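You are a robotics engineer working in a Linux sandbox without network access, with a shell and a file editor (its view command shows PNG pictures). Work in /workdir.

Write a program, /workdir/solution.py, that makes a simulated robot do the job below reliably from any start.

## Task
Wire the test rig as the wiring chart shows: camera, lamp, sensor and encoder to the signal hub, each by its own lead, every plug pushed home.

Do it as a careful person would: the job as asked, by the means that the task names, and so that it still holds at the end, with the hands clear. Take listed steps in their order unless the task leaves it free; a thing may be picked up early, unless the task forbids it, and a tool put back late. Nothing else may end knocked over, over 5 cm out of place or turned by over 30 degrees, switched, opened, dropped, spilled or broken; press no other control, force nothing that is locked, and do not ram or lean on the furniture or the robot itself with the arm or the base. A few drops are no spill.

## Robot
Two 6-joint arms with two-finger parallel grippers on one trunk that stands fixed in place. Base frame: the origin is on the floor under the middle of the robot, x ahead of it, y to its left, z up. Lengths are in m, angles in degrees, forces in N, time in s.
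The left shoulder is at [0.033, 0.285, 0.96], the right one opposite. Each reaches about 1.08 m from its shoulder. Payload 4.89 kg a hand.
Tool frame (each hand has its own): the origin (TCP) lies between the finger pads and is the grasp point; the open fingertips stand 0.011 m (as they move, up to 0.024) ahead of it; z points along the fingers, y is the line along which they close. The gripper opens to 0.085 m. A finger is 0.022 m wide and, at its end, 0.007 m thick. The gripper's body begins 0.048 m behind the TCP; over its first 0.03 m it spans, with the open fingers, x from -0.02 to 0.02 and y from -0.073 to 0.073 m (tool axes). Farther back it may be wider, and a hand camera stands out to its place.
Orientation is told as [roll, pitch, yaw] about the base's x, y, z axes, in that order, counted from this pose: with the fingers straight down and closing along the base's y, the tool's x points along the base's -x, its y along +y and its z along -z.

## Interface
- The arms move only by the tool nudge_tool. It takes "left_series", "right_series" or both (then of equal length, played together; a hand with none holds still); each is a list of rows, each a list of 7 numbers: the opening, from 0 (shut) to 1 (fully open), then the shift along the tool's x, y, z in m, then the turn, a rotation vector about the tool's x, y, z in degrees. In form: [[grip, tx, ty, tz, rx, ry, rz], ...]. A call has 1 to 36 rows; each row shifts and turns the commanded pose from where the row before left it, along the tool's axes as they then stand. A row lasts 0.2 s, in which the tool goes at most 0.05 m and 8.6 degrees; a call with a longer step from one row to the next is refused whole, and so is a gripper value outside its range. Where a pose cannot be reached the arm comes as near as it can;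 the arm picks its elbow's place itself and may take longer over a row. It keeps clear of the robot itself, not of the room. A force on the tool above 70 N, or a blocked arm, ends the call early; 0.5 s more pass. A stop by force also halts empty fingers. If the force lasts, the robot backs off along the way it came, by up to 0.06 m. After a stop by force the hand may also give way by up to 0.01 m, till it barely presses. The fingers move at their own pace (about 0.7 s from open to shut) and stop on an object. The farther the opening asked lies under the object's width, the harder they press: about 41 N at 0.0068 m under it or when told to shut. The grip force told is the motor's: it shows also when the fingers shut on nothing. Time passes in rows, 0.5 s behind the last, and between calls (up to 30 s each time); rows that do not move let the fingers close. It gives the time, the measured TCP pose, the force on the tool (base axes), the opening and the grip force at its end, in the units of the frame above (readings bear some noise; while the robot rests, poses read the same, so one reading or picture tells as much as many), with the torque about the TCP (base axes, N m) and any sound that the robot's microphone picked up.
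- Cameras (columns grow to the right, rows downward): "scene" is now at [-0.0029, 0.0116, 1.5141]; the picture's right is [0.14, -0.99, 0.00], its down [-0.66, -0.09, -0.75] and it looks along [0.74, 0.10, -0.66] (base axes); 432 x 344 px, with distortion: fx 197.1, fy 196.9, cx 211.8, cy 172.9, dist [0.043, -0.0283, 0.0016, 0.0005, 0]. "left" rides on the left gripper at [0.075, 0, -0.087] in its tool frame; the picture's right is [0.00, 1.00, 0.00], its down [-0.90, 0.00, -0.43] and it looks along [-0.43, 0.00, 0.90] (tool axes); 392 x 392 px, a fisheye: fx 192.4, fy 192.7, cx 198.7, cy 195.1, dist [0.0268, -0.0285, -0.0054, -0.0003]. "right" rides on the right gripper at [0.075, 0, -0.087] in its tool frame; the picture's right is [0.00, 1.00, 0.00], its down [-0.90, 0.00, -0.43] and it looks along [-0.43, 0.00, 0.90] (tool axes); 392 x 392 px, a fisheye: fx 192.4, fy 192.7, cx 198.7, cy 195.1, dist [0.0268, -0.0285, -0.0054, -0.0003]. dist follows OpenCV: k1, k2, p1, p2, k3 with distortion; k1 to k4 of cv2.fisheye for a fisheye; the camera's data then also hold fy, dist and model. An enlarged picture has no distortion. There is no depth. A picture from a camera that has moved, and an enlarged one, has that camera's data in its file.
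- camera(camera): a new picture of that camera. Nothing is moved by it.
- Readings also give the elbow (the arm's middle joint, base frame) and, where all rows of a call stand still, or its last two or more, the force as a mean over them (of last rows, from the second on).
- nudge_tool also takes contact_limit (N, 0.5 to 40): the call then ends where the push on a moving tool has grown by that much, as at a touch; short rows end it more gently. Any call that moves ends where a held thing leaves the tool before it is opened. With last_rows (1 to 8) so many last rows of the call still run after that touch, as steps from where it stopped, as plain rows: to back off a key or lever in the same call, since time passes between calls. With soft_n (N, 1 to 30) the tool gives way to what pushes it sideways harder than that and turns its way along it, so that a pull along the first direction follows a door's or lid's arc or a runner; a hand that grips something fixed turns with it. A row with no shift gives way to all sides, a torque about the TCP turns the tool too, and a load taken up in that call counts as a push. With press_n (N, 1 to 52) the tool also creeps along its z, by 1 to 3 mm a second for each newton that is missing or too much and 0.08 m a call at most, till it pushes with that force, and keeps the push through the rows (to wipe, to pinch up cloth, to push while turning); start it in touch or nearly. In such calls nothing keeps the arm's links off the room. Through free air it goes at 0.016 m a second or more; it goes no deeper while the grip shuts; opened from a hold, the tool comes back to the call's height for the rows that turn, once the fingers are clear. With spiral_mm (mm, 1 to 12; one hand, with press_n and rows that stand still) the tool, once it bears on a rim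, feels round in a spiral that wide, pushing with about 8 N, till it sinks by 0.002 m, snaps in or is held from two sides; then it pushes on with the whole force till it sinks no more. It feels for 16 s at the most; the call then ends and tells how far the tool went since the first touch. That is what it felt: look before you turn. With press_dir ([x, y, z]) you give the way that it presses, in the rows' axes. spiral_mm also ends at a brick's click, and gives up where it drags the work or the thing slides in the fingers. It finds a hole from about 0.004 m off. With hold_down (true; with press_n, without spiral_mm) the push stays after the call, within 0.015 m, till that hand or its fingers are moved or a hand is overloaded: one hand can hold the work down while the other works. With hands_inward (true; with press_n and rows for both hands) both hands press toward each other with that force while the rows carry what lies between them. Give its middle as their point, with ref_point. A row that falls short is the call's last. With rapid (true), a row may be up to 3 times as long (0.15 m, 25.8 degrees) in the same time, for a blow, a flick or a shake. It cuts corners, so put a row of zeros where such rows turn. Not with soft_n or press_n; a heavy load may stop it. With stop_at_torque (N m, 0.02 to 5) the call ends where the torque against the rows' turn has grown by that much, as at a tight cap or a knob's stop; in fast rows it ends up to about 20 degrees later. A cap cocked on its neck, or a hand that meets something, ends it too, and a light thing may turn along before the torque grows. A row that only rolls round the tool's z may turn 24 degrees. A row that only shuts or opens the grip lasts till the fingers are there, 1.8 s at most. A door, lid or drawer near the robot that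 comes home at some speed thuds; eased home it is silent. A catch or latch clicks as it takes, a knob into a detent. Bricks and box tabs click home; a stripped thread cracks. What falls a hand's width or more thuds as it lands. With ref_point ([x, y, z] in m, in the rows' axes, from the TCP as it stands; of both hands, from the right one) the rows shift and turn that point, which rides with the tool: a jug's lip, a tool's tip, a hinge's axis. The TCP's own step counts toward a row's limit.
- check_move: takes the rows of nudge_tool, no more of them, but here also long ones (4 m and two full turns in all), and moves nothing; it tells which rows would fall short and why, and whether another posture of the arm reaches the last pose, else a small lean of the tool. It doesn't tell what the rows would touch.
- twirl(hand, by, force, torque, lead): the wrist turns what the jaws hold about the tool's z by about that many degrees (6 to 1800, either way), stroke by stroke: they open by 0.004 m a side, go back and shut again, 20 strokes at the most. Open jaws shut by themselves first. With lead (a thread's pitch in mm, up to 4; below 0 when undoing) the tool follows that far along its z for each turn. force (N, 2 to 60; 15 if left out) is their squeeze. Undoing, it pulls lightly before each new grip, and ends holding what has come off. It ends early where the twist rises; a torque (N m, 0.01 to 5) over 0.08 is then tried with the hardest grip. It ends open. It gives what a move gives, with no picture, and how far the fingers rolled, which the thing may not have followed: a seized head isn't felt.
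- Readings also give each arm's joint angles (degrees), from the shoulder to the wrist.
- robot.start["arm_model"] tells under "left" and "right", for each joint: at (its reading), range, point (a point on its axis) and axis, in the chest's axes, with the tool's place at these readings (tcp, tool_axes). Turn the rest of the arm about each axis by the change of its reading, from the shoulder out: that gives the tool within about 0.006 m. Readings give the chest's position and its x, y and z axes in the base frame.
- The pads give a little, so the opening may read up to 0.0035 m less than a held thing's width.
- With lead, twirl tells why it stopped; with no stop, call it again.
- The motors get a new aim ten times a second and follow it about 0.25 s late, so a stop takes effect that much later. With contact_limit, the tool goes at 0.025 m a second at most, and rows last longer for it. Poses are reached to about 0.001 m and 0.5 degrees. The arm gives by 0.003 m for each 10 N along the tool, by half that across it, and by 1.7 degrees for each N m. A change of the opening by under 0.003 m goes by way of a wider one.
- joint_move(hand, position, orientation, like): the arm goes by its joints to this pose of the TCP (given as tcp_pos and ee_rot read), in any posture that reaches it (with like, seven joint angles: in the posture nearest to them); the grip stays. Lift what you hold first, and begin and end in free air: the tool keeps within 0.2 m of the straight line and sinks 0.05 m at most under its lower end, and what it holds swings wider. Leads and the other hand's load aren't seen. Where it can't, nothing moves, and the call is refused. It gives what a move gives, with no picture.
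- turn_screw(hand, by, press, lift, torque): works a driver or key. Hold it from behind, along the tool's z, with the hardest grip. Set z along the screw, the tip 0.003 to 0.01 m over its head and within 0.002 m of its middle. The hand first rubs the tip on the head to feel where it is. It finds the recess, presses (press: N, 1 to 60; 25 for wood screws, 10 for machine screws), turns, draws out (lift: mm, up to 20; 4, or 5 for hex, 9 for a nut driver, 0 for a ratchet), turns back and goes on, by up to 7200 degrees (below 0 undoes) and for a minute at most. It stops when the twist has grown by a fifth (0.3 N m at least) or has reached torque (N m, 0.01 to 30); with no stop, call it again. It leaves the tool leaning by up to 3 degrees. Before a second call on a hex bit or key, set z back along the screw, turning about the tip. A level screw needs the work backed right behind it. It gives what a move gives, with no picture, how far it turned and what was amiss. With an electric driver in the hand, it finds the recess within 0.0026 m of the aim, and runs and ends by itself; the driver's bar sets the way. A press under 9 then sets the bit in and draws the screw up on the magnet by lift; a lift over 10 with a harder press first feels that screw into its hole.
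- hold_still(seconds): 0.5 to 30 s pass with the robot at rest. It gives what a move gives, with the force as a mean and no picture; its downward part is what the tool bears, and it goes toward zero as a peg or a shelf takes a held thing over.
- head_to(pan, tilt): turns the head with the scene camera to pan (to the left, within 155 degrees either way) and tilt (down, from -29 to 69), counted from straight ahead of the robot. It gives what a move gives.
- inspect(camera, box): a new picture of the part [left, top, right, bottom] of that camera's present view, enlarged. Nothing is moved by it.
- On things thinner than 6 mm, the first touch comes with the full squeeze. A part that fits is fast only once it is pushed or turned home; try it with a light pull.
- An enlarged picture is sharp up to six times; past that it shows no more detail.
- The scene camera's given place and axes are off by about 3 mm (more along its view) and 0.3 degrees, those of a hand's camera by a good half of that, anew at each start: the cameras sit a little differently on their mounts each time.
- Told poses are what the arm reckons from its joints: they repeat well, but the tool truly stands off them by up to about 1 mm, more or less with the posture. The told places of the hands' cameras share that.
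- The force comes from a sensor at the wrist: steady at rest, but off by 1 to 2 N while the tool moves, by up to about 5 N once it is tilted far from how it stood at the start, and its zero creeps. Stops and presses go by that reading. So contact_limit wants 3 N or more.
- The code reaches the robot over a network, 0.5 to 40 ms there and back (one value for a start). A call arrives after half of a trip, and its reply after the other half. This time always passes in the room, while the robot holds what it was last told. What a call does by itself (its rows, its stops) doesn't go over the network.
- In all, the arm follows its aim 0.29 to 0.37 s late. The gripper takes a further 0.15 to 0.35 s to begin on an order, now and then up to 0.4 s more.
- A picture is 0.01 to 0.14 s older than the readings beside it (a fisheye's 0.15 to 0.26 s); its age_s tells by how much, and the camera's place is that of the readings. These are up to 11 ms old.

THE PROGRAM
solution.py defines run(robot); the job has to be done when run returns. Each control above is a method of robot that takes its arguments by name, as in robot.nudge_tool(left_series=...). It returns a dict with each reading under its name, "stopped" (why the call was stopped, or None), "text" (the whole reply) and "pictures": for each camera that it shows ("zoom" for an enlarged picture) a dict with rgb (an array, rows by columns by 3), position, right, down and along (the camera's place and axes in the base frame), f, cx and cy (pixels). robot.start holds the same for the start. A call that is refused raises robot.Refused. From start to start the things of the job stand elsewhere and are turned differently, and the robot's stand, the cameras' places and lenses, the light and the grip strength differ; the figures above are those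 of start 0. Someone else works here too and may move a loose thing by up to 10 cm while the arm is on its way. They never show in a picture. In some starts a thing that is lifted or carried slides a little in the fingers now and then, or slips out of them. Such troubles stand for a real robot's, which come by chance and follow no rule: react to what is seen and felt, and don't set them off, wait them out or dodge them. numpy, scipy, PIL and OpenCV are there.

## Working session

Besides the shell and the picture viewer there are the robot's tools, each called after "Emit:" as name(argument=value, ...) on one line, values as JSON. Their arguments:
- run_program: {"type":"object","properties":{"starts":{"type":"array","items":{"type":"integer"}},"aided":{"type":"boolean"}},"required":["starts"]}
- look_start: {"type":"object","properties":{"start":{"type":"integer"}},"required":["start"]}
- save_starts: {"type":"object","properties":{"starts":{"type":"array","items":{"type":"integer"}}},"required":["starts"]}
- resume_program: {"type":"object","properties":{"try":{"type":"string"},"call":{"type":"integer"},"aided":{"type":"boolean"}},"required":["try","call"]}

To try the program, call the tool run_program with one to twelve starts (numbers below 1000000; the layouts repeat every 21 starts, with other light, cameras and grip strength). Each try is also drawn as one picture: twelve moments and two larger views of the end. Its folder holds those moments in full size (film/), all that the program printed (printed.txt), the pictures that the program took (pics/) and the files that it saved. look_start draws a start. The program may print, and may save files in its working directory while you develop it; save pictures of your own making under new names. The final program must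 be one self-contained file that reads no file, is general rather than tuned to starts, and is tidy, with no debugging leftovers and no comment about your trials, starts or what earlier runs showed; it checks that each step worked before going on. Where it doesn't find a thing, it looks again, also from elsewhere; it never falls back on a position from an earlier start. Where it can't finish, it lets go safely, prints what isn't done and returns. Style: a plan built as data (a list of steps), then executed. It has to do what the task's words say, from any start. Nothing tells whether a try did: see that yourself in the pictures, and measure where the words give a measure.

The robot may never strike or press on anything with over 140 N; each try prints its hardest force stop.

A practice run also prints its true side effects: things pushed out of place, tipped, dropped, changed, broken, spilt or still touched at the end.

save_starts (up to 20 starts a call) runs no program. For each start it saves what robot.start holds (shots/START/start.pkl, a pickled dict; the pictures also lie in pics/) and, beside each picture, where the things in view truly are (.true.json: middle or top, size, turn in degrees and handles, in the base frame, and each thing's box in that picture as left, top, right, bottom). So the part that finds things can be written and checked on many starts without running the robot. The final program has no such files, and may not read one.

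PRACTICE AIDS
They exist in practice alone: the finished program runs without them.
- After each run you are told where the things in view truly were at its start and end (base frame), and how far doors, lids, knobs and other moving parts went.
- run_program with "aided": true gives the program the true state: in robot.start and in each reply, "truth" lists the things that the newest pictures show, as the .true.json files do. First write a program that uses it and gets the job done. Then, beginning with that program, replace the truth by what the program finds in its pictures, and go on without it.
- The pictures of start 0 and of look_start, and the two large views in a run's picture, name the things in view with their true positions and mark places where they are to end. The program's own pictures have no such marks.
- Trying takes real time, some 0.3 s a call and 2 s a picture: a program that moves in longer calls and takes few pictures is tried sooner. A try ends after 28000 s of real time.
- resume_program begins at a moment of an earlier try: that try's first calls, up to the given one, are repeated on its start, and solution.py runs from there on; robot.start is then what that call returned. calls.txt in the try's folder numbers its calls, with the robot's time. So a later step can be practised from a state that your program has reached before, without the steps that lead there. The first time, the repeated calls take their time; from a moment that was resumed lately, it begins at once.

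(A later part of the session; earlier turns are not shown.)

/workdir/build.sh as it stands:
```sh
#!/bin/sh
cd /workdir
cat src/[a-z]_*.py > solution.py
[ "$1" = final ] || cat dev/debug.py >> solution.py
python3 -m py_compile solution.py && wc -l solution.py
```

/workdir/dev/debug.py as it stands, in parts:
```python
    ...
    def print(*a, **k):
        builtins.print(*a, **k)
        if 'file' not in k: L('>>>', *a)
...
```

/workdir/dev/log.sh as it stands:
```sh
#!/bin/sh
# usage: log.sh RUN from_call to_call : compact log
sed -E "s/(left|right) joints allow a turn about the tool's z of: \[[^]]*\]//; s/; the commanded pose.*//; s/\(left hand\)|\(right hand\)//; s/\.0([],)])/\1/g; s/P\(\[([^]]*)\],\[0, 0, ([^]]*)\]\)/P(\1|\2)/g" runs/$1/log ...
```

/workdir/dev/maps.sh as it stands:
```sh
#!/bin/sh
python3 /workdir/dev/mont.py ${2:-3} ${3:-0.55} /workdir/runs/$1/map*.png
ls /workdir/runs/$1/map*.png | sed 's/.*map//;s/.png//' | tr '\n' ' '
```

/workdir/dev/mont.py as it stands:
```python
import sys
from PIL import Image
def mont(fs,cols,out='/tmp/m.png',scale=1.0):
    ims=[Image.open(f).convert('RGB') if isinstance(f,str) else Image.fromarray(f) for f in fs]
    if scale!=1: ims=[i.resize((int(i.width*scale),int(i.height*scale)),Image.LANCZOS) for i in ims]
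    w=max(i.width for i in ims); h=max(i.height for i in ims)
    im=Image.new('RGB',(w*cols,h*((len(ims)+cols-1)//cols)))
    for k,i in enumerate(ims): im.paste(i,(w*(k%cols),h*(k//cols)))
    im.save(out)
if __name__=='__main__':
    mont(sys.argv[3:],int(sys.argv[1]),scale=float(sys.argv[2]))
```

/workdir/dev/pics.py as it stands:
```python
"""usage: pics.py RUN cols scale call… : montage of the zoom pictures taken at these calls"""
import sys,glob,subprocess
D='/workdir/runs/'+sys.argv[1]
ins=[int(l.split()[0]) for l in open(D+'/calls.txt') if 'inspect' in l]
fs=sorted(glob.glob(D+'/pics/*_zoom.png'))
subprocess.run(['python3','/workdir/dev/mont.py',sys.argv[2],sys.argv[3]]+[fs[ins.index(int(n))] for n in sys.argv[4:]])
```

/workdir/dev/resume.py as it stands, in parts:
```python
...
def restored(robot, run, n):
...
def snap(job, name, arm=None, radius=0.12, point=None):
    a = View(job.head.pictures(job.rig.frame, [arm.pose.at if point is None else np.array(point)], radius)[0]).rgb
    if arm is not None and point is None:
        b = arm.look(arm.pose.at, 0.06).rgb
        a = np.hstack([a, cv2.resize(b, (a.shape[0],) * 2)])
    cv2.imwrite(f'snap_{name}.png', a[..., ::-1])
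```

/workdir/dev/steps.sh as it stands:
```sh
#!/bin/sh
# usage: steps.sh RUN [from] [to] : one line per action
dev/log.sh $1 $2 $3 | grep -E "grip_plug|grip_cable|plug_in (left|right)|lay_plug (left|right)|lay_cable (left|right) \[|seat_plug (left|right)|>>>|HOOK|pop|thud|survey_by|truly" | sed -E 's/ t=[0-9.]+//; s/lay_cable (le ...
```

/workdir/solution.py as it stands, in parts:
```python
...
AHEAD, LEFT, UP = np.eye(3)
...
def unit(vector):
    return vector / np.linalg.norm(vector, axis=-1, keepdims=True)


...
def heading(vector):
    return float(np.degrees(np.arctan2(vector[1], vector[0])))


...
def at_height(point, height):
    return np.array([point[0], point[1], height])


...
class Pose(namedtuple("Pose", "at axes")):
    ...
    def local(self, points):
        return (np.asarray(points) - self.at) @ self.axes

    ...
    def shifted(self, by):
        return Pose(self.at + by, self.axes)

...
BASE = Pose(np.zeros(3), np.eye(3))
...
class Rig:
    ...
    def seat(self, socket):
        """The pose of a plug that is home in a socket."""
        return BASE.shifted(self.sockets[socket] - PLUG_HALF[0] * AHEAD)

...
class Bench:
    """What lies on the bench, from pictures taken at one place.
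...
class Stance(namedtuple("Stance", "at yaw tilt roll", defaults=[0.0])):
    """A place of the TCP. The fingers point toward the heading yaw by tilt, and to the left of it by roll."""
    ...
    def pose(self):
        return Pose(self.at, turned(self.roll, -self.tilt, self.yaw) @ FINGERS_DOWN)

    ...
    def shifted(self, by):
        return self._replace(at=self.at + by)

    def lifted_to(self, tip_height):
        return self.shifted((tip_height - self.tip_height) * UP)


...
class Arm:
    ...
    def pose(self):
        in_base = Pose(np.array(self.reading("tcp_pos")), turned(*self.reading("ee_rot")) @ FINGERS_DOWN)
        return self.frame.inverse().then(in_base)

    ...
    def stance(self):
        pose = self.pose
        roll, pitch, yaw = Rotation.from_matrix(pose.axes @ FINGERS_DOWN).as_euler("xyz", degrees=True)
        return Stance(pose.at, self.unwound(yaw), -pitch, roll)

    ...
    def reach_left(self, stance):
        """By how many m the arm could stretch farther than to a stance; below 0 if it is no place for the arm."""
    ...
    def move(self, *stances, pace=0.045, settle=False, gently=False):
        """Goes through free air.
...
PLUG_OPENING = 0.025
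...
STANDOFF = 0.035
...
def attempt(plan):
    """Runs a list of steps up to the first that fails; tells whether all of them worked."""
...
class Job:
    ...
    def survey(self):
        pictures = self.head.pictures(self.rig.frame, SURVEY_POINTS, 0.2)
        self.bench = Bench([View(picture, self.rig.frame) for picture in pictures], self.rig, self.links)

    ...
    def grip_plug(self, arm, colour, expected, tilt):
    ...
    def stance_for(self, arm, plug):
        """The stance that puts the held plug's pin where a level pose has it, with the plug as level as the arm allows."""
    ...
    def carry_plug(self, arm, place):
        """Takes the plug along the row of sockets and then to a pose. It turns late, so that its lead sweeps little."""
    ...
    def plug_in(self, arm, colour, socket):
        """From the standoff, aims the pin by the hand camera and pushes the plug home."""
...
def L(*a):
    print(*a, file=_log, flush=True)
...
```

```bash
cd /workdir && dev/steps.sh 018_start13; dev/steps.sh 018_start19; dev/maps.sh 018_start19 3 0.55
```

```text
#28 grip_plug left blue P(-84, 31, 7|68) 20;#34 plug_in left blue 0
#45 grip_plug left blue P(-34, -8, 7|-28) 20;#51 plug_in left blue 2
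#62 grip_plug left yellow P(-152, -27, 7|92) 20;#68 plug_in left yellow 1
#79 grip_plug left yellow P(-37, -69, 7|-28) 20;#85 plug_in left yellow 4
#96 grip_cable left green (c=1.41 P(-7, 331, 2|-88) t=0 hang=0.290);#103 lay S([-132, -7, 348],108,-0)
#115 grip_plug right green P(-134, -173, 7|-124) 20;>>> setback: the green plug is not where it was seen
#125 grip_plug right green P(-134, -173, 7|-124) 20;>>> setback: the green plug is not where it was seen
#135 grip_plug right green P(-134, -173, 7|-124) 20;>>> setback: the green plug is not where it was seen
#145 grip_plug right green P(-134, -173, 7|-124) 20;>>> setback: the green plug is not where it was seen
#155 grip_plug right green P(-134, -173, 7|-124) 20;>>> setback: the green plug is not where it was seen
#165 grip_plug right green P(-134, -173, 7|-124) 20;>>> setback: the green plug is not where it was seen
#175 grip_plug right green P(-134, -173, 7|-124) 20;>>> setback: the green plug is not where it was seen
#185 grip_plug right green P(-134, -173, 7|-124) 20;>>> setback: the green plug is not where it was seen
#195 grip_cable left red (c=0.20 P(-226, 268, 2|8) t=0 hang=0.245);#202 lay S([-171, -125, 303],-23,0)
#213 grip_plug left red P(-124, -52, 7|-100) 20;#219 plug_in left red 5
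#230 grip_plug right red P(-196, -66, 7|-92) 20;#236 plug_in right red 7
#247 grip_plug right green P(-134, -173, 7|-124) 20;>>> setback: the green plug is not where it was seen
#257 grip_plug right green P(-134, -173, 7|-124) 20;>>> setback: the green plug is not where it was seen
#267 grip_plug right green P(-134, -173, 7|-124) 20;>>> setback: the green plug is not where it was seen
#277 grip_plug right green P(-134, -173, 7|-124) 20;>>> setback: the green plug is not where it was seen
#287 grip_plug right green P(-134, -173, 7|-124) 20;>>> setback: the green plug is not where it was seen
#297 grip_plug right green P(-134, -173, 7|-124) 20;>>> setback: the green plug is not where it was seen
#307 grip_plug right green P(-134, -173, 7|-124) 20;>>> setback: the green plug is not where it was seen
#317 grip_plug right green P(-134, -173, 7|-124) 20;>>> setback: the green plug is not where it was seen;>>> not done: the green lead;
#28 grip_plug right blue P(-120, -192, 7|100) 20;#34 plug_in right blue 2
#45 grip_cable right blue (c=0.04 P(-106, -156, 2|36.4) t=0 hang=0.000);#52 lay S([-88, 73, 267],36,10)
#63 grip_plug right blue P(-158, 224, 7|156) 0;#68 lay_plug right blue P(-130, -105, 7|45)
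#79 grip_plug right blue P(-152, -139, 7|148) 20;#84 lay_plug right blue P(-154, 330, 7|30)
#95 grip_plug left blue P(-154, 324, 7|28) 10;#101 plug_in left blue 0
#112 grip_plug left yellow P(-57, 18, 7|44) 20;#118 plug_in left yellow 1;       truly out {1: np.float64(-2.1)}
#129 grip_plug left yellow P(-23, -21, 7|12) 20;#135 plug_in left yellow 4;       truly out {1: np.float64(-2.1)}
#146 grip_cable left green (c=0.06 P(-121, 310, 2|-0) t=0 hang=0.240);#152 heard thud, thud ;#153 lay S([-130, -22, 298],180,-0);       truly out {0: np.float64(-2.2), 1: np.float64(-2.1)}
#164 grip_plug right green P(-106, -102, 7|92) 20;#170 plug_in right green 6;       truly out {0: np.float64(-2.2), 1: np.float64(-2.1), 6: np.float64(-1.8)}
#181 grip_plug right green P(-140, -118, 7|60) 20;#187 plug_in right green 3;       truly out {0: np.float64(-2.2), 1: np.float64(-2.1), 6: np.float64(-1.8)}
#198 survey_by_hand left;       truly out {0: np.float64(-2.2), 1: np.float64(-2.1), 6: np.float64(-1.8)}
#203 survey_by_hand right;       truly out {0: np.float64(-2.2), 1: np.float64(-2.1), 6: np.float64(-1.8)}
#208 survey_by_hand left;       truly out {0: np.float64(-2.2), 1: np.float64(-2.1), 6: np.float64(-1.8)}
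#213 survey_by_hand right;       truly out {0: np.float64(-2.2), 1: np.float64(-2.1), 6: np.float64(-1.8)}
#218 survey_by_hand left;       truly out {0: np.float64(-2.2), 1: np.float64(-2.1), 6: np.float64(-1.8)}
#223 survey_by_hand right;       truly out {0: np.float64(-2.2), 1: np.float64(-2.1), 6: np.float64(-1.8)};>>> not done: the blue lead, the yellow lead, the green lead, the red lead;
012 045 063 079 095 112 129 146 164 181 198 202 207 212 217 222 227 
```

View /tmp/m.png

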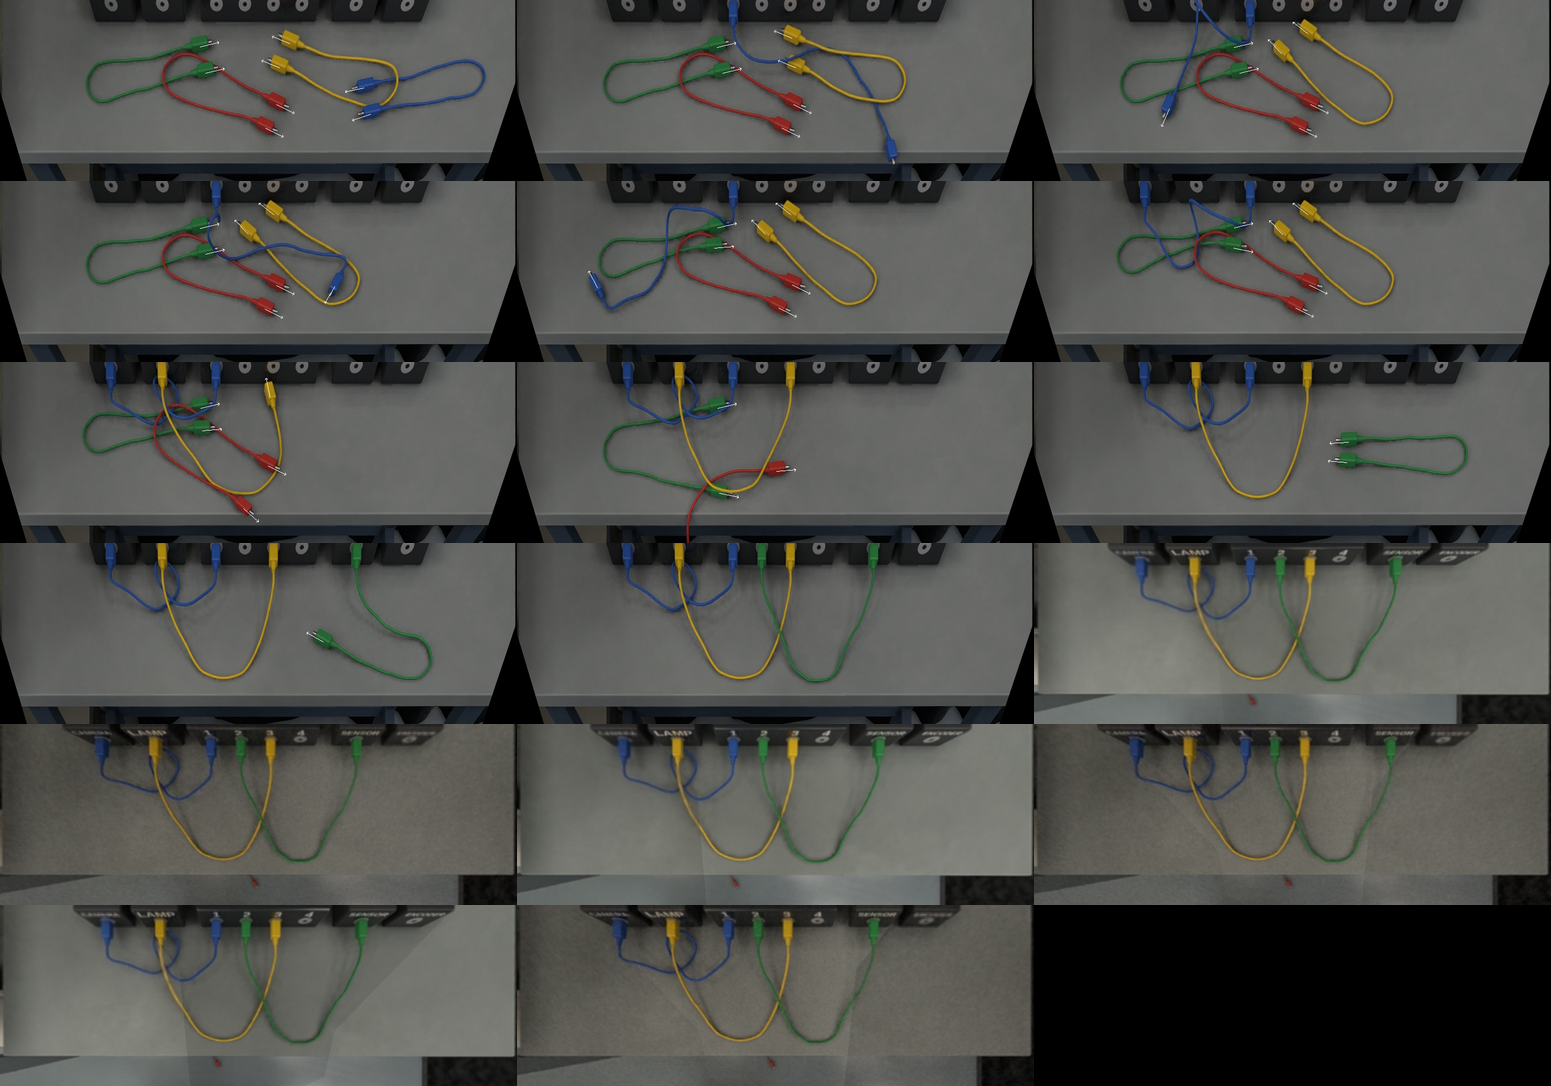

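```bash
cd /workdir && cat runs/*/printed.txt | sed -E 's/(blue|yellow|green|red)/C/g; s/0\.[0-9]+/N/' | grep -E "^setback" | sort | uniq -c | sort -rn | head -20; grep -h -o -E "heard:.*" runs/01[018]*/log.txt | sed 's/LIMIT//' | sort | uniq -c | sort -rn | head; python3 dev/t_plan.py 018_start13 185 green; dev/log.sh 018_start13 114 124; python3 dev/pics.py 018_start13 2 0.8 114 118
```

```text
     23 setback: the C plug is not where it was seen
     11 setback: the C cable is not where it was seen
      3 setback: the fingers came down on something
      2 setback: a lead lies over the C plug
      1 setback: the C cable is not in the fingers
     41 heard: snap stopped in row 17 (left hand): ; the commanded pose now lies on t
     24 heard: snap stopped in row 17 (right hand): ; the commanded pose now lies on 
     17 heard: snap stopped in row 18 (right hand): ; the commanded pose now lies on 
     15 heard: snap stopped in row 18 (left hand): ; the commanded pose now lies on t
     15 heard: snap stopped in row 16 (left hand): ; the commanded pose now lies on t
      7 heard: snap left joints allow a turn about the tool's z of: [190.0, -150.0] stopped in row 17 (left hand): ; the commanded pose now lies on t
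      6 heard: pop 
      5 heard: snap stopped in row 16 (right hand): ; the commanded pose now lies on 
      4 heard: snap stopped in row 19 (right hand): ; the commanded pose now lies on 
      4 heard: snap right joints allow a turn about the tool's z of: [150.0, -190.0] stopped in row 17 (right hand): ; the commanded pose now lies on 
018_start13 185 green [P([-134.0, -173.0, 7.5],[0.0, 0.0, -124.0])] []
   19.84 Hold(c=19.70 right P([-134.0, -173.0, 7.5],[0.0, 0.0, -124.0]) t=20 hang=0.000) 6 0.0
   24.43 Hold(c=19.70 right P([-134.0, -173.0, 7.5],[0.0, 0.0, -124.0]) t=20 hang=0.000) P([-130.0, -75.0, 7.5],[0.0, 0.0, 0.0]) 0.1
#115 stock front -0.238
       green in {} loose [(-134, -173, -124)]
       red in {} loose [(-139, 79, -84), (-190, 51, -76)]
      option 5.84 right plug_in
      option 10.43 right lay_plug
#115 t=199.2 grip_plug right green P(-134, -173, 7.5|-124) 20
      #117 fit P([-132.2, -176.7, 7.5],[-0, 3.2, -126.5]) d=P([2.1, 3.6, 0],[-0, 3.2, -2.5]) fill 0.73 cov 0.00 m 0.013
>>> setback: the green plug is not where it was seenTraceback (most recent call last):
  File "/workdir/dev/pics.py", line 6, in <module>
    subprocess.run(['python3','/workdir/dev/mont.py',sys.argv[2],sys.argv[3]]+[fs[ins.index(int(n))] for n in sys.argv[4:]])
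                                                                                  ~~~~~~~~~^^^^^^^^
ValueError: 118 is not in list
```

View /tmp/m.png

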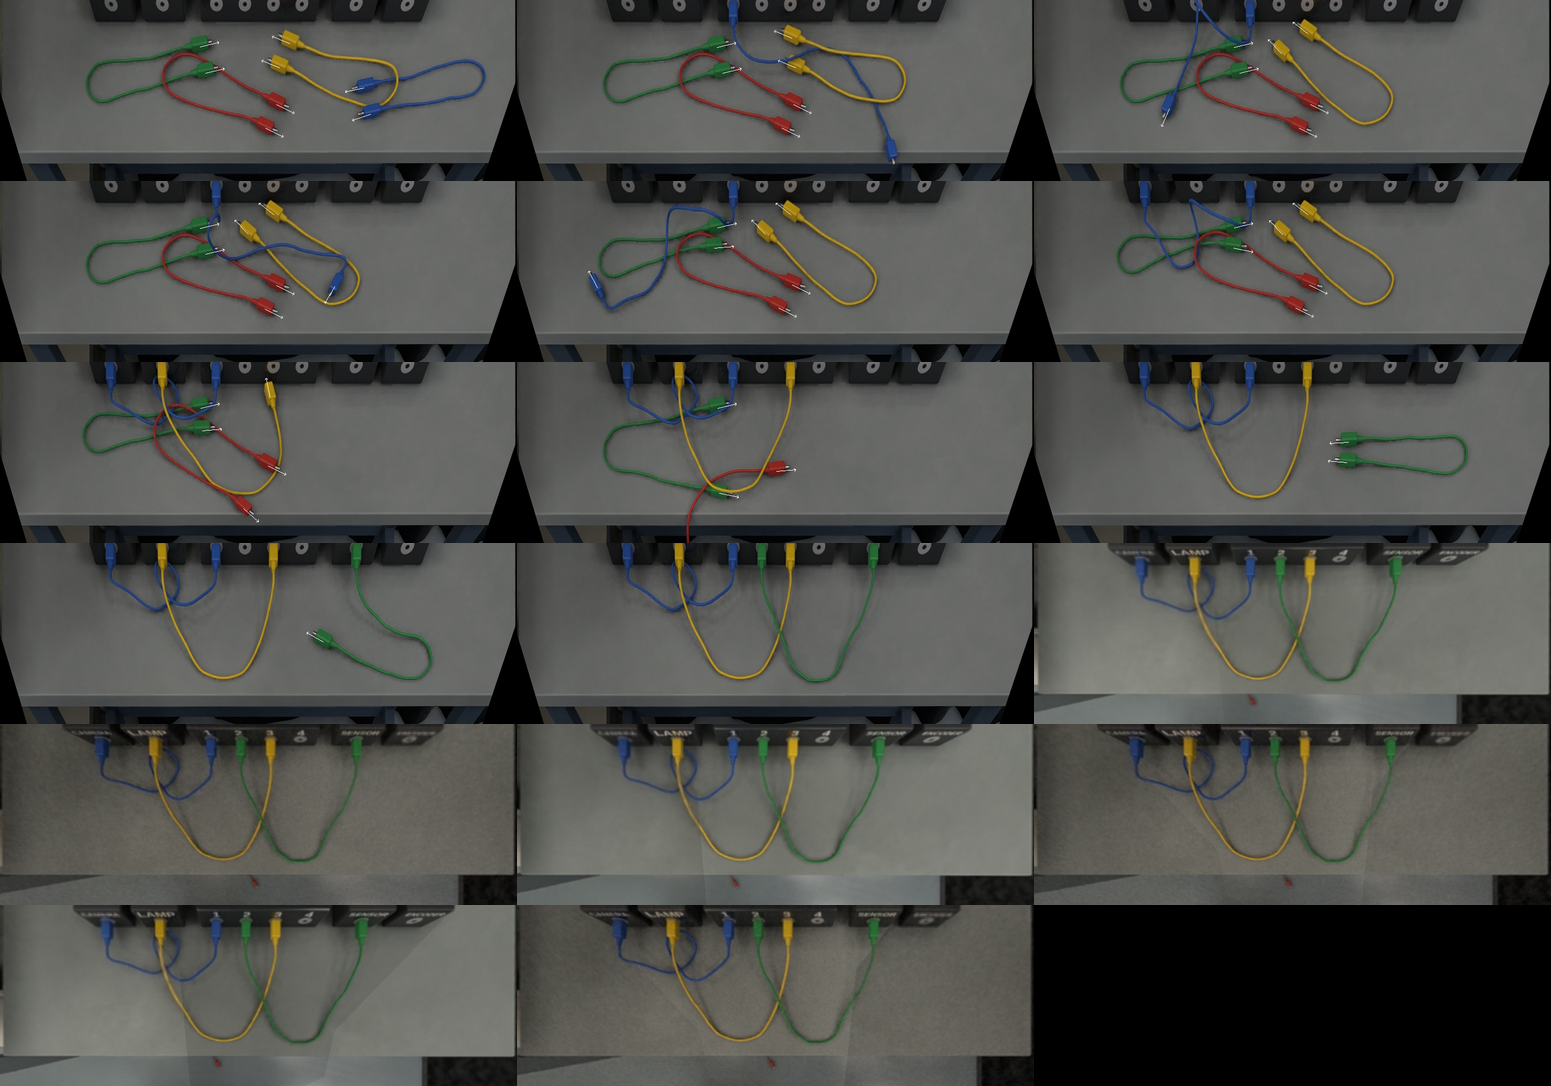

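```bash
cd /workdir && python3 dev/pics.py 018_start13 2 0.6 115 117
```

```text
(no output)
```

View /tmp/m.png

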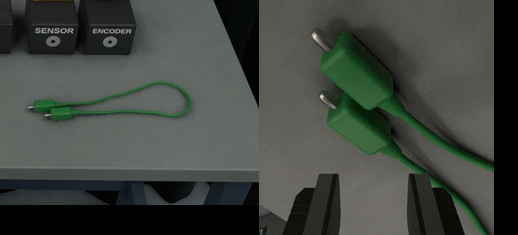

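```bash
cd /workdir && cat > /tmp/exp_lib.py <<'E'

HANG = 0.45
def aloft(arm, point):
    share = np.clip((point[2] - 0.05) / 0.4, 0, 1)
    outward = heading(point - arm.frame.local(arm.shoulder))
    return Stance(point, share * outward, 20 + 45 * share)

def hang_and_trail(job, arm, socket, landing, snaps=True):
    start = arm.stance
    top = at_height(start.at, HANG + 0.04); top[0] = max(top[0], -0.09)
    end = aloft(arm, top)
    mid = Stance((start.at + top) / 2, start.yaw / 2 + end.yaw / 2, (start.tilt + end.tilt) / 2)
    way = [start.lifted_to(0.05), mid, end]
    L([round(arm.reach_left(s), 3) for s in way])
    arm.move(*way, pace=0.025, gently=True, settle=True)
    if snaps: snap(job, 'a_top', point=arm.pose.at - 0.24 * UP, radius=0.33)
    goal = job.rig.seat(socket).at - 0.055 * AHEAD
    over = landing + 0.03 * AHEAD
    def pt(out, up): return at_height(over + out * (goal - over), up)
    way = [aloft(arm, p) for p in (pt(-0.08, HANG + 0.04), pt(0.0, HANG), pt(0.45, HANG * 0.85), pt(0.85, HANG * 0.55), pt(1.0, 0.12))]
    L([round(arm.reach_left(s), 3) for s in way])
    arm.move(way[0], pace=0.025, gently=True, settle=True)
    if snaps: snap(job, 'b_over', point=arm.pose.at - 0.24 * UP, radius=0.33)
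    arm.move(*way[1:4], pace=0.02, gently=True, settle=True)
    if snaps: snap(job, 'c_half', point=at_height(over, 0.1), radius=0.33)
    arm.move(way[4], job.stance_for(arm, job.rig.seat(socket).shifted(-STANDOFF * AHEAD)), pace=0.02, gently=True, settle=True)
    if snaps: snap(job, 'd_down', point=at_height(over, 0.1), radius=0.33)

def finish(job, arm):
    for step in ((job.let_go, arm, PLUG_OPENING), (job.withdraw, arm), (job.park, arm), (job.survey,)):
        attempt([step])
E
cat > /tmp/exp.py <<'E'
def run(robot):
    job = restored(robot, '018_start19', 45); job.survey()
    link = job.links[0]; arm = job.arms[1]
    plug = min(job.bench.loose[link], key=lambda p: p.at[0])
    job.grip_plug(arm, 'blue', plug, 20)
    hang_and_trail(job, arm, 2, np.array([-0.11, 0.30, 0]))
    job.plug_in(arm, 'blue', 2)
    finish(job, arm)
E
./build.sh && cat dev/resume.py /tmp/exp_lib.py /tmp/exp.py >> solution.py; sed -n 24,31p runs/018_start19/calls.txt | cut -c1-120
```

```text
1594 solution.py
24 28.0 s inspect
25 29.6 s nudge_tool
26 30.9 s nudge_tool
27 32.5 s nudge_tool
28 35.8 s nudge_tool
29 41.5 s nudge_tool
30 41.5 s inspect
31 44.3 s nudge_tool
```

Emit:
resume_program(try="018_start19", call=28)

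```text
start 19: the program ran to its end; ended at 84 s after 28 calls; force stops 0; side effects: none; picture: runs/019_start19/film.png
truly, at the start (base frame, m): blue lead middle [0.76, -0.357, 0.743]; blue plug middle [0.754, -0.229, 0.747], turned -167.0 degrees; blue plug middle [0.707, -0.24, 0.747], turned -167.0 degrees; yellow lead middle [0.772, -0.202, 0.744]; yellow plug middle [0.835, -0.094, 0.747], turned 156.0 degrees; yellow plug middle [0.791, -0.074, 0.747], turned 156.0 degrees; green lead middle [0.778, 0.191, 0.743]; green plug middle [0.782, 0.062, 0.747], turned 12.0 degrees; green plug middle [0.828, 0.072, 0.747], turned 12.0 degrees; red lead middle [0.757, 0.056, 0.744]; red plug middle [0.682, -0.047, 0.747], turned -26.0 degrees; red plug middle [0.725, -0.067, 0.747], turned -26.0 degrees; wash bowl middle [0.75, 0.57, 0.938], turned 180.0 degrees
truly, at the end (base frame, m): blue lead middle [0.702, 0.107, 0.767]; blue plug middle [0.727, 0.098, 0.748], turned -87.0 degrees; blue plug middle [0.859, 0.04, 0.771], turned 90.0 degrees; yellow lead middle [0.723, 0.037, 0.746]; yellow plug middle [0.753, -0.071, 0.749], turned -172.0 degrees; yellow plug middle [0.782, -0.068, 0.748], turned -36.0 degrees; green lead middle [0.785, 0.199, 0.743]; green plug middle [0.782, 0.062, 0.747], turned 12.0 degrees; green plug middle [0.846, 0.091, 0.748], turned 4.0 degrees; red lead middle [0.784, 0.102, 0.744]; red plug middle [0.72, 0.004, 0.747], turned -19.0 degrees; red plug middle [0.733, -0.014, 0.747], turned -44.0 degrees; wash bowl middle [0.75, 0.57, 0.938], turned 180.0 degrees
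```

```bash
cd /workdir && cat runs/019_start19/log.txt | cut -c1-200 | head -20; python3 dev/mont.py 3 1.0 runs/019_start19/snap_*.png; cp /tmp/m.png /tmp/m1.png; python3 dev/mont.py 2 0.7 runs/019_start19/map*.png;  python3 - <<'E'
from PIL import Image
a=Image.open('/tmp/m1.png');b=Image.open('/tmp/m.png')
c=Image.new('RGB',(max(a.width,b.width),a.height+b.height));c.paste(a,(0,0));c.paste(b,(0,a.height));c.save('/tmp/m.png');print(c.size)
E
```

```text
#45 stock front -0.237
       blue in {2: -0.1} loose []
       yellow in {} loose [(-29, -30, 68), (-83, -37, 68)]
       green in {} loose [(-46, 106, -76), (-93, 96, -76)]
       red in {} loose [(-150, -33, -116), (-193, -12, -116)]
#49 stock front -0.237
       blue in {} loose [(-120, -192, 100), (-168, -204, 108)]
       yellow in {} loose [(-39, -57, 68), (-83, -38, 68)]
       green in {} loose [(-45, 106, -76), (-93, 96, -76)]
       red in {} loose [(-150, -33, -116), (-193, -13, -116)]
      #51 fit P([-168.7, -200.8, 6.3],[1.9, 0.1, 103.7]) d=P([3.2, -0.3, -1.2],[1.9, 0.1, -4.3]) fill 1.00 cov 0.00 m 0.073
      #54 right S([-166.0, -211.0, 31.2],103.8,19.8) F[0.9, -0.7, 0.1] gap 0.0151 
[np.float64(0.248), np.float64(0.289), np.float64(0.272)]
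[np.float64(0.022), np.float64(0.046), np.float64(0.111), np.float64(0.15), np.float64(0.139)]
      #63 fit P([-50.2, 75.0, 30.2],[0.6, -0.9, 0.3]) d=P([-0.3, -0.1, 0.2],[0.1, -1.0, 0.0]) fill 0.85 cov 0.00 m 0.023
      ring [0.0, 0.2, -0.4]
      #65 right S([-23.4, 75.5, 54.6],-0.3,18.4) F[-0.4, -0.9, -1.9] gap 0.0148 heard: snap stopped in row 18 (right hand): LIMIT; the commanded pose now lies on 
      #66 right S([-22.5, 75.6, 54.6],-0.3,18.9) F[-0.4, 0.0, -0.8] gap 0.0252 
#73 stock front -0.118
       blue in {2: 0.1} loose []
(1316, 1146)
```

View /tmp/m.png

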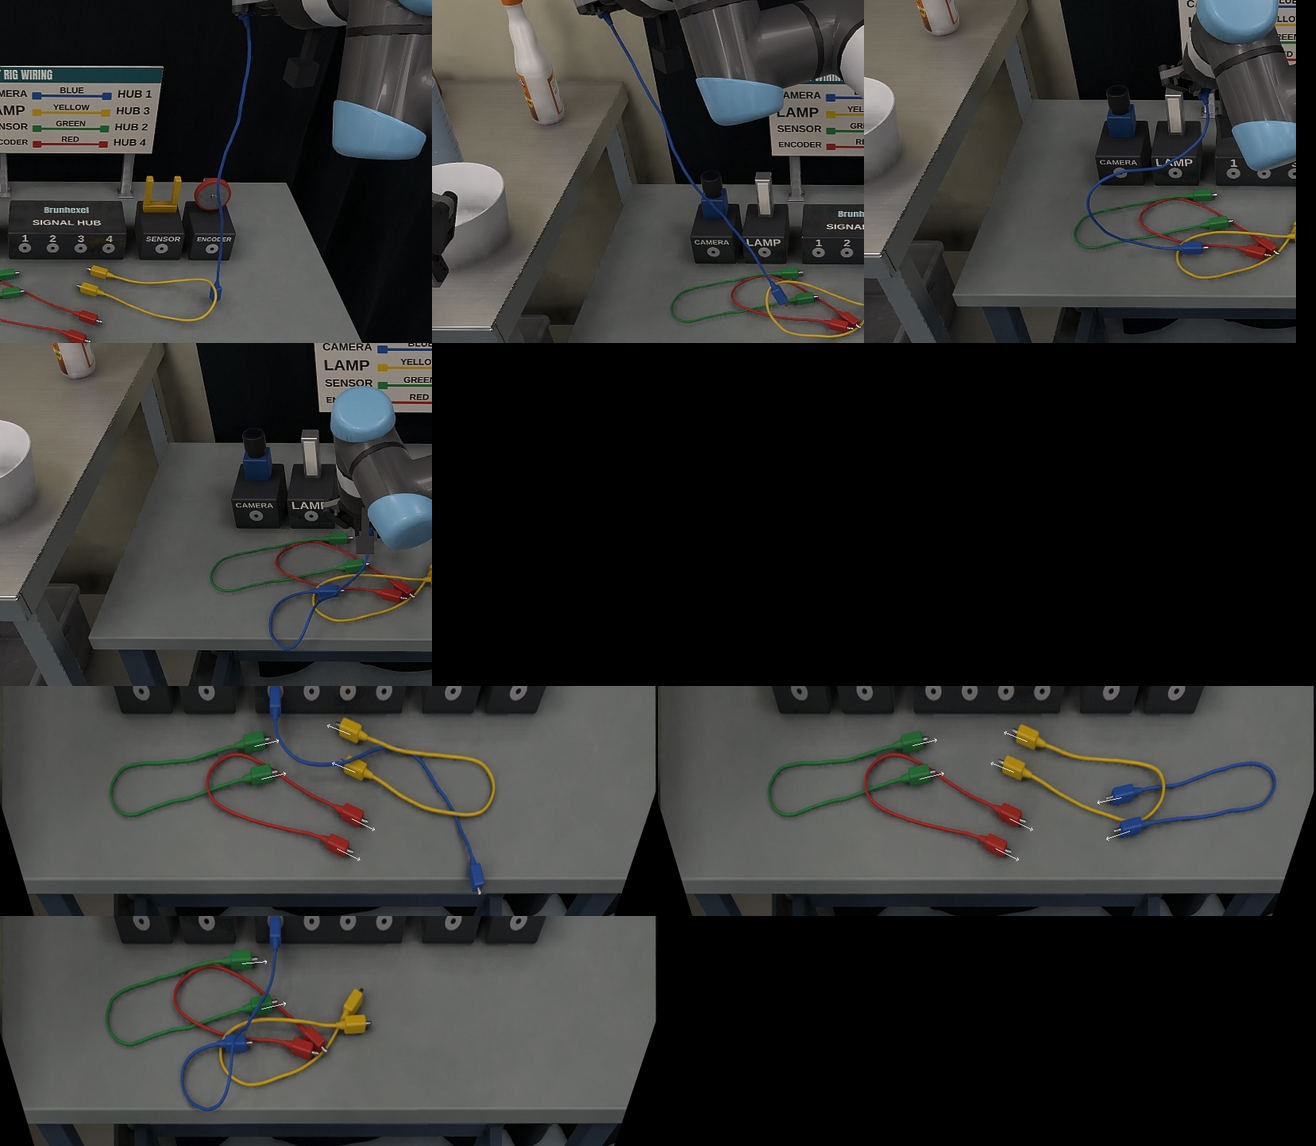

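```bash
cd /workdir && sed -i 's/^HANG = 0.45/HANG = 0.49/; s/HANG + 0.04/HANG + 0.055/g; s#/ 0.4, 0, 1)#/ 0.45, 0, 1)#' /tmp/exp_lib.py && ./build.sh && cat dev/resume.py /tmp/exp_lib.py /tmp/exp.py >> solution.py
cat > dev/exp.sh <<'E'
#!/bin/sh
# usage: exp.sh RUN [cols] [scale] : snapshots and the maps of a resumed experiment
cd /workdir
python3 dev/mont.py ${2:-4} ${3:-0.85} runs/$1/snap_*.png; cp /tmp/m.png /tmp/m1.png; python3 dev/mont.py 3 0.52 $(ls runs/$1/map*.png | tail -n +2)
python3 - <<'P'
from PIL import Image
a=Image.open('/tmp/m1.png');b=Image.open('/tmp/m.png')
c=Image.new('RGB',(max(a.width,b.width),a.height+b.height));c.paste(a,(0,0));c.paste(b,(0,a.height));c.save('/tmp/m.png')
P
E
chmod +x dev/exp.sh
```

```text
1594 solution.py
```

Emit:
resume_program(try="018_start19", call=28)

```text
start 19: the program ran to its end; ended at 85 s after 28 calls; force stops 0; side effects: none; picture: runs/020_start19/film.png
truly, at the start (base frame, m): blue lead middle [0.76, -0.357, 0.743]; blue plug middle [0.754, -0.229, 0.747], turned -167.0 degrees; blue plug middle [0.707, -0.24, 0.747], turned -167.0 degrees; yellow lead middle [0.772, -0.202, 0.744]; yellow plug middle [0.835, -0.094, 0.747], turned 156.0 degrees; yellow plug middle [0.791, -0.074, 0.747], turned 156.0 degrees; green lead middle [0.778, 0.191, 0.743]; green plug middle [0.782, 0.062, 0.747], turned 12.0 degrees; green plug middle [0.828, 0.072, 0.747], turned 12.0 degrees; red lead middle [0.757, 0.056, 0.744]; red plug middle [0.682, -0.047, 0.747], turned -26.0 degrees; red plug middle [0.725, -0.067, 0.747], turned -26.0 degrees; wash bowl middle [0.75, 0.57, 0.938], turned 180.0 degrees
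truly, at the end (base frame, m): blue lead middle [0.719, 0.06, 0.767]; blue plug middle [0.77, 0.186, 0.753], turned -21.0 degrees; blue plug middle [0.859, 0.04, 0.77], turned 90.0 degrees; yellow lead middle [0.776, 0.126, 0.764]; yellow plug middle [0.819, 0.029, 0.747], turned 141.0 degrees; yellow plug middle [0.768, -0.017, 0.748], turned 90.0 degrees; green lead middle [0.778, 0.191, 0.743]; green plug middle [0.782, 0.062, 0.747], turned 12.0 degrees; green plug middle [0.828, 0.072, 0.747], turned 12.0 degrees; red lead middle [0.759, 0.066, 0.744]; red plug middle [0.682, -0.047, 0.747], turned -26.0 degrees; red plug middle [0.73, -0.046, 0.747], turned -31.0 degrees; wash bowl middle [0.75, 0.57, 0.938], turned 180.0 degrees
```

```bash
cd /workdir && grep -E "^\[|>>>|heard" runs/020_start19/log.txt | cut -c1-160; dev/exp.sh 020_start19
```

```text
[np.float64(0.245), np.float64(0.279), np.float64(0.242)]
[np.float64(0.001), np.float64(0.031), np.float64(0.098), np.float64(0.144), np.float64(0.136)]
      #65 right S([-24.3, 75.7, 52.8],0.1,20.1) F[-0.4, -0.9, -2.4] gap 0.0151 heard: snap stopped in row 18 (right hand): LIMIT; the commanded pose now lies on
```

View /tmp/m.png

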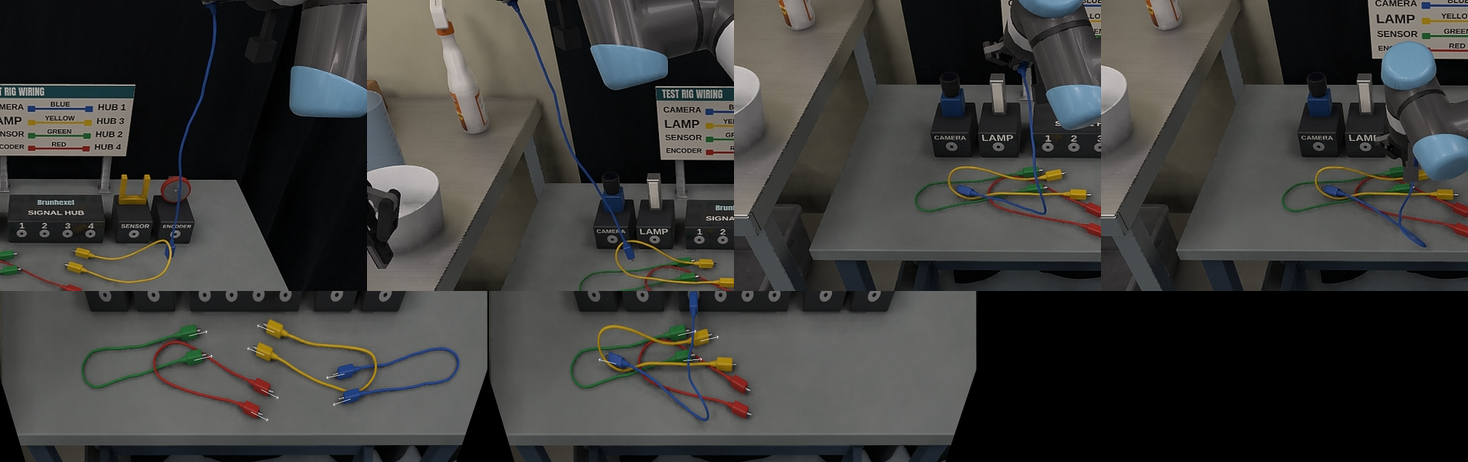

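```bash
cd /workdir && cat > /tmp/exp_lib.py <<'E'

HANG = 0.49
def aloft(arm, point):
    share = np.clip((point[2] - 0.2) / 0.3, 0, 1)
    outward = heading(point - arm.frame.local(arm.shoulder))
    for top in (65, 80, 95):
        s = Stance(point, share * outward, 20 + (top - 20) * share)
        if arm.reach_left(s) > 0.03: break
    return s

def hang_and_trail(job, arm, socket, landing, snaps='', out=0.25, h3=0.25):
    start = arm.stance
    top = at_height(start.at, HANG + 0.055); top[0] = -0.09
    end = aloft(arm, top)
    mid = Stance((start.at + top) / 2, start.yaw / 2 + end.yaw / 2, (start.tilt + end.tilt) / 2)
    arm.move(start.lifted_to(0.06), mid, end, pace=0.03, gently=True)
    goal = job.rig.seat(socket).at - 0.055 * AHEAD
    half = (at_height(goal, 0) - landing) / 2
    vertex = landing + half - np.sqrt(0.22 ** 2 - half @ half) * AHEAD
    d = unit(vertex - landing)
    tip = landing - 0.025 * d
    p3 = at_height(tip + out * d, h3)
    pts = [at_height(tip - 0.02 * d, HANG + 0.055), at_height(tip, HANG), at_height(tip + 0.15 * d, HANG - 0.09), p3, at_height((p3 + goal) / 2, 0.19)]
    way = [aloft(arm, p) for p in pts]
    L([round(float(arm.reach_left(s)), 3) for s in way])
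    arm.move(way[0], pace=0.025, gently=True, settle=True)
    if snaps:
        arm.move(*way[1:4], pace=0.02, gently=True, settle=True)
        snap(job, snaps, point=at_height(landing + half, 0.05), radius=0.3)
        way = way[3:]
    arm.move(*way[1:], job.stance_for(arm, job.rig.seat(socket).shifted(-STANDOFF * AHEAD)), pace=0.02, gently=True, settle=True)

def finish(job, arm):
    for step in ((job.let_go, arm, PLUG_OPENING), (job.withdraw, arm), (job.park, arm), (job.survey,)):
        attempt([step])

def unplug(job, arm, link):
    (socket, plug), = job.bench.plugged[link].items()
    job.grip_plug(arm, link.colour, BASE.shifted(plug.at), 20)
    arm.move(arm.stance.shifted(-0.03 * AHEAD), pace=0.005)
E
cat > /tmp/exp.py <<'E'
def run(robot):
    Bench.front_edge = lambda self: -0.237
    job = restored(robot, '018_start19', 164)
    link = job.links[2]; arm = job.arms[1]
    plug = min(job.bench.loose[link], key=lambda p: p.at[0])   # the left plug
    job.grip_plug(arm, 'green', plug, 20)
    for k, (socket, landing) in enumerate([(3, (-0.08, -0.17)), (3, (-0.08, -0.17)), (3, (-0.10, -0.28)), (3, (-0.08, -0.10)), (6, (-0.08, -0.36))]):
        if k: unplug(job, arm, link)
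        L('AIM', socket, landing)
        hang_and_trail(job, arm, socket, np.array([*landing, 0]), snaps='s%d' % k if k in (0, 2, 3) else '')
        job.plug_in(arm, 'green', socket)
        finish(job, arm)
E
./build.sh && cat dev/resume.py /tmp/exp_lib.py /tmp/exp.py >> solution.py
```

```text
1594 solution.py
```

Emit:
resume_program(try="018_start19", call=164)

```text
start 19: the program ran to its end; ended at 512 s after 108 calls; force stops 0; side effects: red lead a on the floor; red lead b on the floor; picture: runs/021_start19/film.png
truly, at the start (base frame, m): blue lead middle [0.76, -0.357, 0.743]; blue plug middle [0.754, -0.229, 0.747], turned -167.0 degrees; blue plug middle [0.707, -0.24, 0.747], turned -167.0 degrees; yellow lead middle [0.772, -0.202, 0.744]; yellow plug middle [0.835, -0.094, 0.747], turned 156.0 degrees; yellow plug middle [0.791, -0.074, 0.747], turned 156.0 degrees; green lead middle [0.778, 0.191, 0.743]; green plug middle [0.782, 0.062, 0.747], turned 12.0 degrees; green plug middle [0.828, 0.072, 0.747], turned 12.0 degrees; red lead middle [0.757, 0.056, 0.744]; red plug middle [0.682, -0.047, 0.747], turned -26.0 degrees; red plug middle [0.725, -0.067, 0.747], turned -26.0 degrees; wash bowl middle [0.75, 0.57, 0.938], turned 180.0 degrees
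truly, at the end (base frame, m): blue lead middle [0.812, 0.13, 0.761]; blue plug middle [0.859, 0.04, 0.77], turned 88.0 degrees; blue plug middle [0.858, 0.225, 0.771], turned 163.0 degrees; yellow lead middle [0.74, 0.035, 0.754]; yellow plug middle [0.859, -0.06, 0.77], turned 90.0 degrees; yellow plug middle [0.858, 0.134, 0.771], turned 91.0 degrees; green lead middle [0.703, -0.245, 0.748]; green plug middle [0.765, -0.377, 0.747], turned 56.0 degrees; green plug middle [0.859, -0.205, 0.77], turned 90.0 degrees; red lead middle [0.628, 0.103, 0.006]; red plug middle [0.584, -0.04, 0.007], turned 154.0 degrees; red plug middle [0.493, 0.077, 0.007], turned 118.0 degrees; wash bowl middle [0.75, 0.57, 0.938], turned 180.0 degrees
```

```bash
cd /workdir && grep -E "^\[|>>>|heard|AIM|green in|Error" runs/021_start19/log.txt | cut -c1-130; dev/exp.sh 021_start19
```

```text
       green in {} loose [(-143, -99, 84), (-106, -102, 92)]
AIM 3 (-0.08, -0.17)
[0.196, 0.234, 0.328, 0.355, 0.236]
      #178 right S([-22.1, 25.5, 50.1],0.2,18.3) F[-0.4, 0.5, -2.7] gap 0.0148 heard: snap stopped in row 17 (right hand): LIMIT; 
       green in {3: 0.2} loose [(-114, -129, -36)]
      #192 right S([-54.5, 25.1, 49.3],0.4,20.3) F[0.4, -0.7, -0.7] gap 0.0151 heard: pop 
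AIM 3 (-0.08, -0.17)
[0.196, 0.234, 0.328, 0.355, 0.236]
      #199 right S([-24.7, 25.3, 49.8],0.2,20.9) F[-0.5, 0.5, -1.9] gap 0.0148 heard: snap stopped in row 17 (right hand): LIMIT; 
       green in {3: -0.0} loose [(-108, -156, -36)]
      #213 right S([-55.2, 25.6, 50.0],-0.1,20.2) F[-0.1, -0.9, -0.7] gap 0.0151 heard: pop 
AIM 3 (-0.1, -0.28)
[0.239, 0.276, 0.347, 0.358, 0.237]
      #221 right S([-25.0, 25.6, 49.7],-0.0,20.6) F[-0.9, -0.6, 1.1] gap 0.0148 heard: snap stopped in row 17 (right hand): LIMIT;
       green in {3: -0.3} loose [(-132, -246, -60)]
      #235 right S([-54.1, 24.1, 50.4],0.4,20.2) F[-0.2, 0.1, -0.7] gap 0.0151 heard: pop 
AIM 3 (-0.08, -0.1)
[0.174, 0.212, 0.315, 0.347, 0.233]
      #243 right S([-24.5, 25.6, 50.3],0.1,20.4) F[-0.5, -0.8, -2.4] gap 0.0148 heard: snap stopped in row 16 (right hand): LIMIT;
       green in {3: -0.2} loose [(-115, -103, -28)]
      #257 right S([-54.9, 25.5, 50.6],-0.3,19.9) F[0.4, -0.6, -1.7] gap 0.0151 heard: pop 
AIM 6 (-0.08, -0.36)
[0.217, 0.258, 0.375, 0.433, 0.317]
      #264 right S([-24.2, -169.6, 50.5],-0.0,19.2) F[-1.2, -0.2, -1.7] gap 0.0148 heard: snap stopped in row 17 (right hand): LIM
       green in {6: -0.0} loose [(-108, -343, -36)]
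```

View /tmp/m.png

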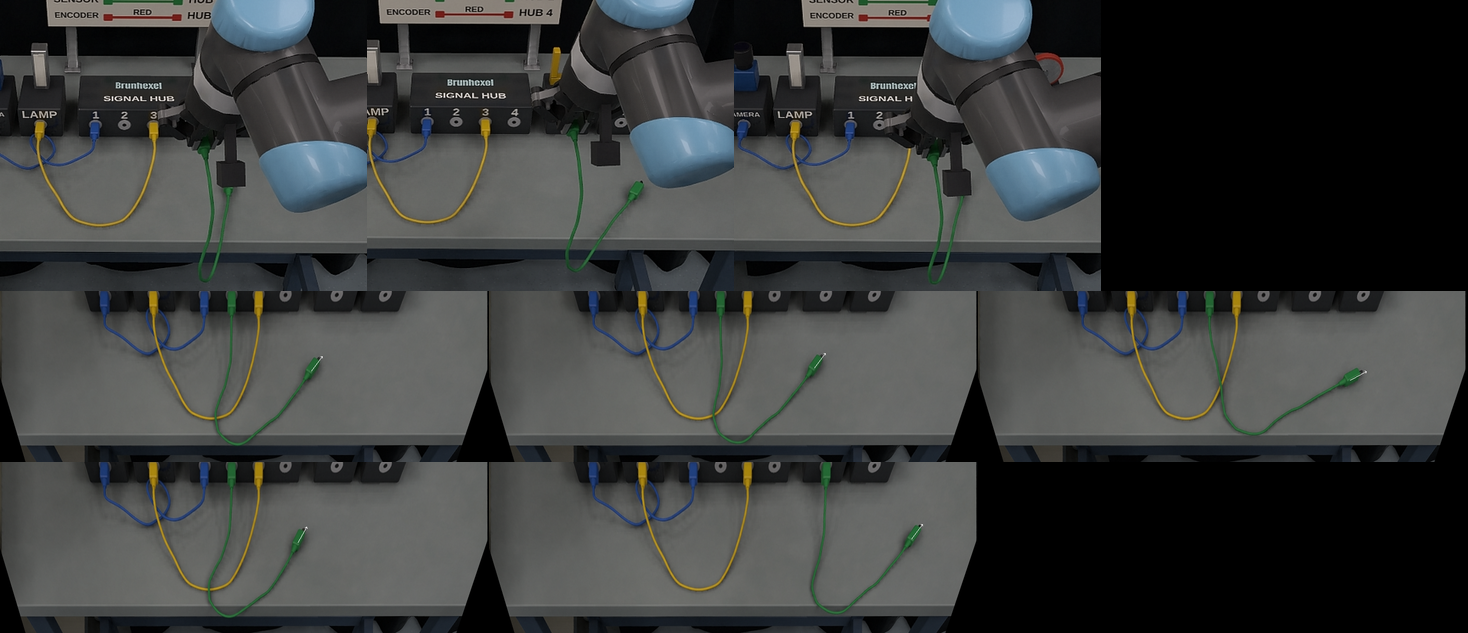

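```bash
cd /workdir && cat > /tmp/exp.py <<'E'
def run(robot):
    Bench.front_edge = lambda self: -0.237
    job = restored(robot, '018_start19', 164)
    link = job.links[2]; arm = job.arms[1]
    plug = max(job.bench.loose[link], key=lambda p: p.at[0])   # the right plug
    job.grip_plug(arm, 'green', plug, 20)
    for k, (a, socket, landing) in enumerate([(1, 3, (-0.08, -0.17)), (1, 3, (-0.08, -0.28)), (0, 3, (-0.08, -0.11)), (0, 3, (-0.08, -0.28))]):
        arm = job.arms[a]
        if k: unplug(job, arm, link)
        L('AIM', socket, landing)
        hang_and_trail(job, arm, socket, np.array([*landing, 0]), snaps='s%d' % k)
        job.plug_in(arm, 'green', socket)
        finish(job, arm)
    arm = job.arms[1]
    job.grip_plug(arm, 'green', job.bench.loose[link][0], 20)
    job.carry_plug(arm, job.rig.seat(6).shifted(-STANDOFF * AHEAD))
    job.plug_in(arm, 'green', 6)
    finish(job, arm)
E
./build.sh && cat dev/resume.py /tmp/exp_lib.py /tmp/exp.py >> solution.py
```

```text
1594 solution.py
```

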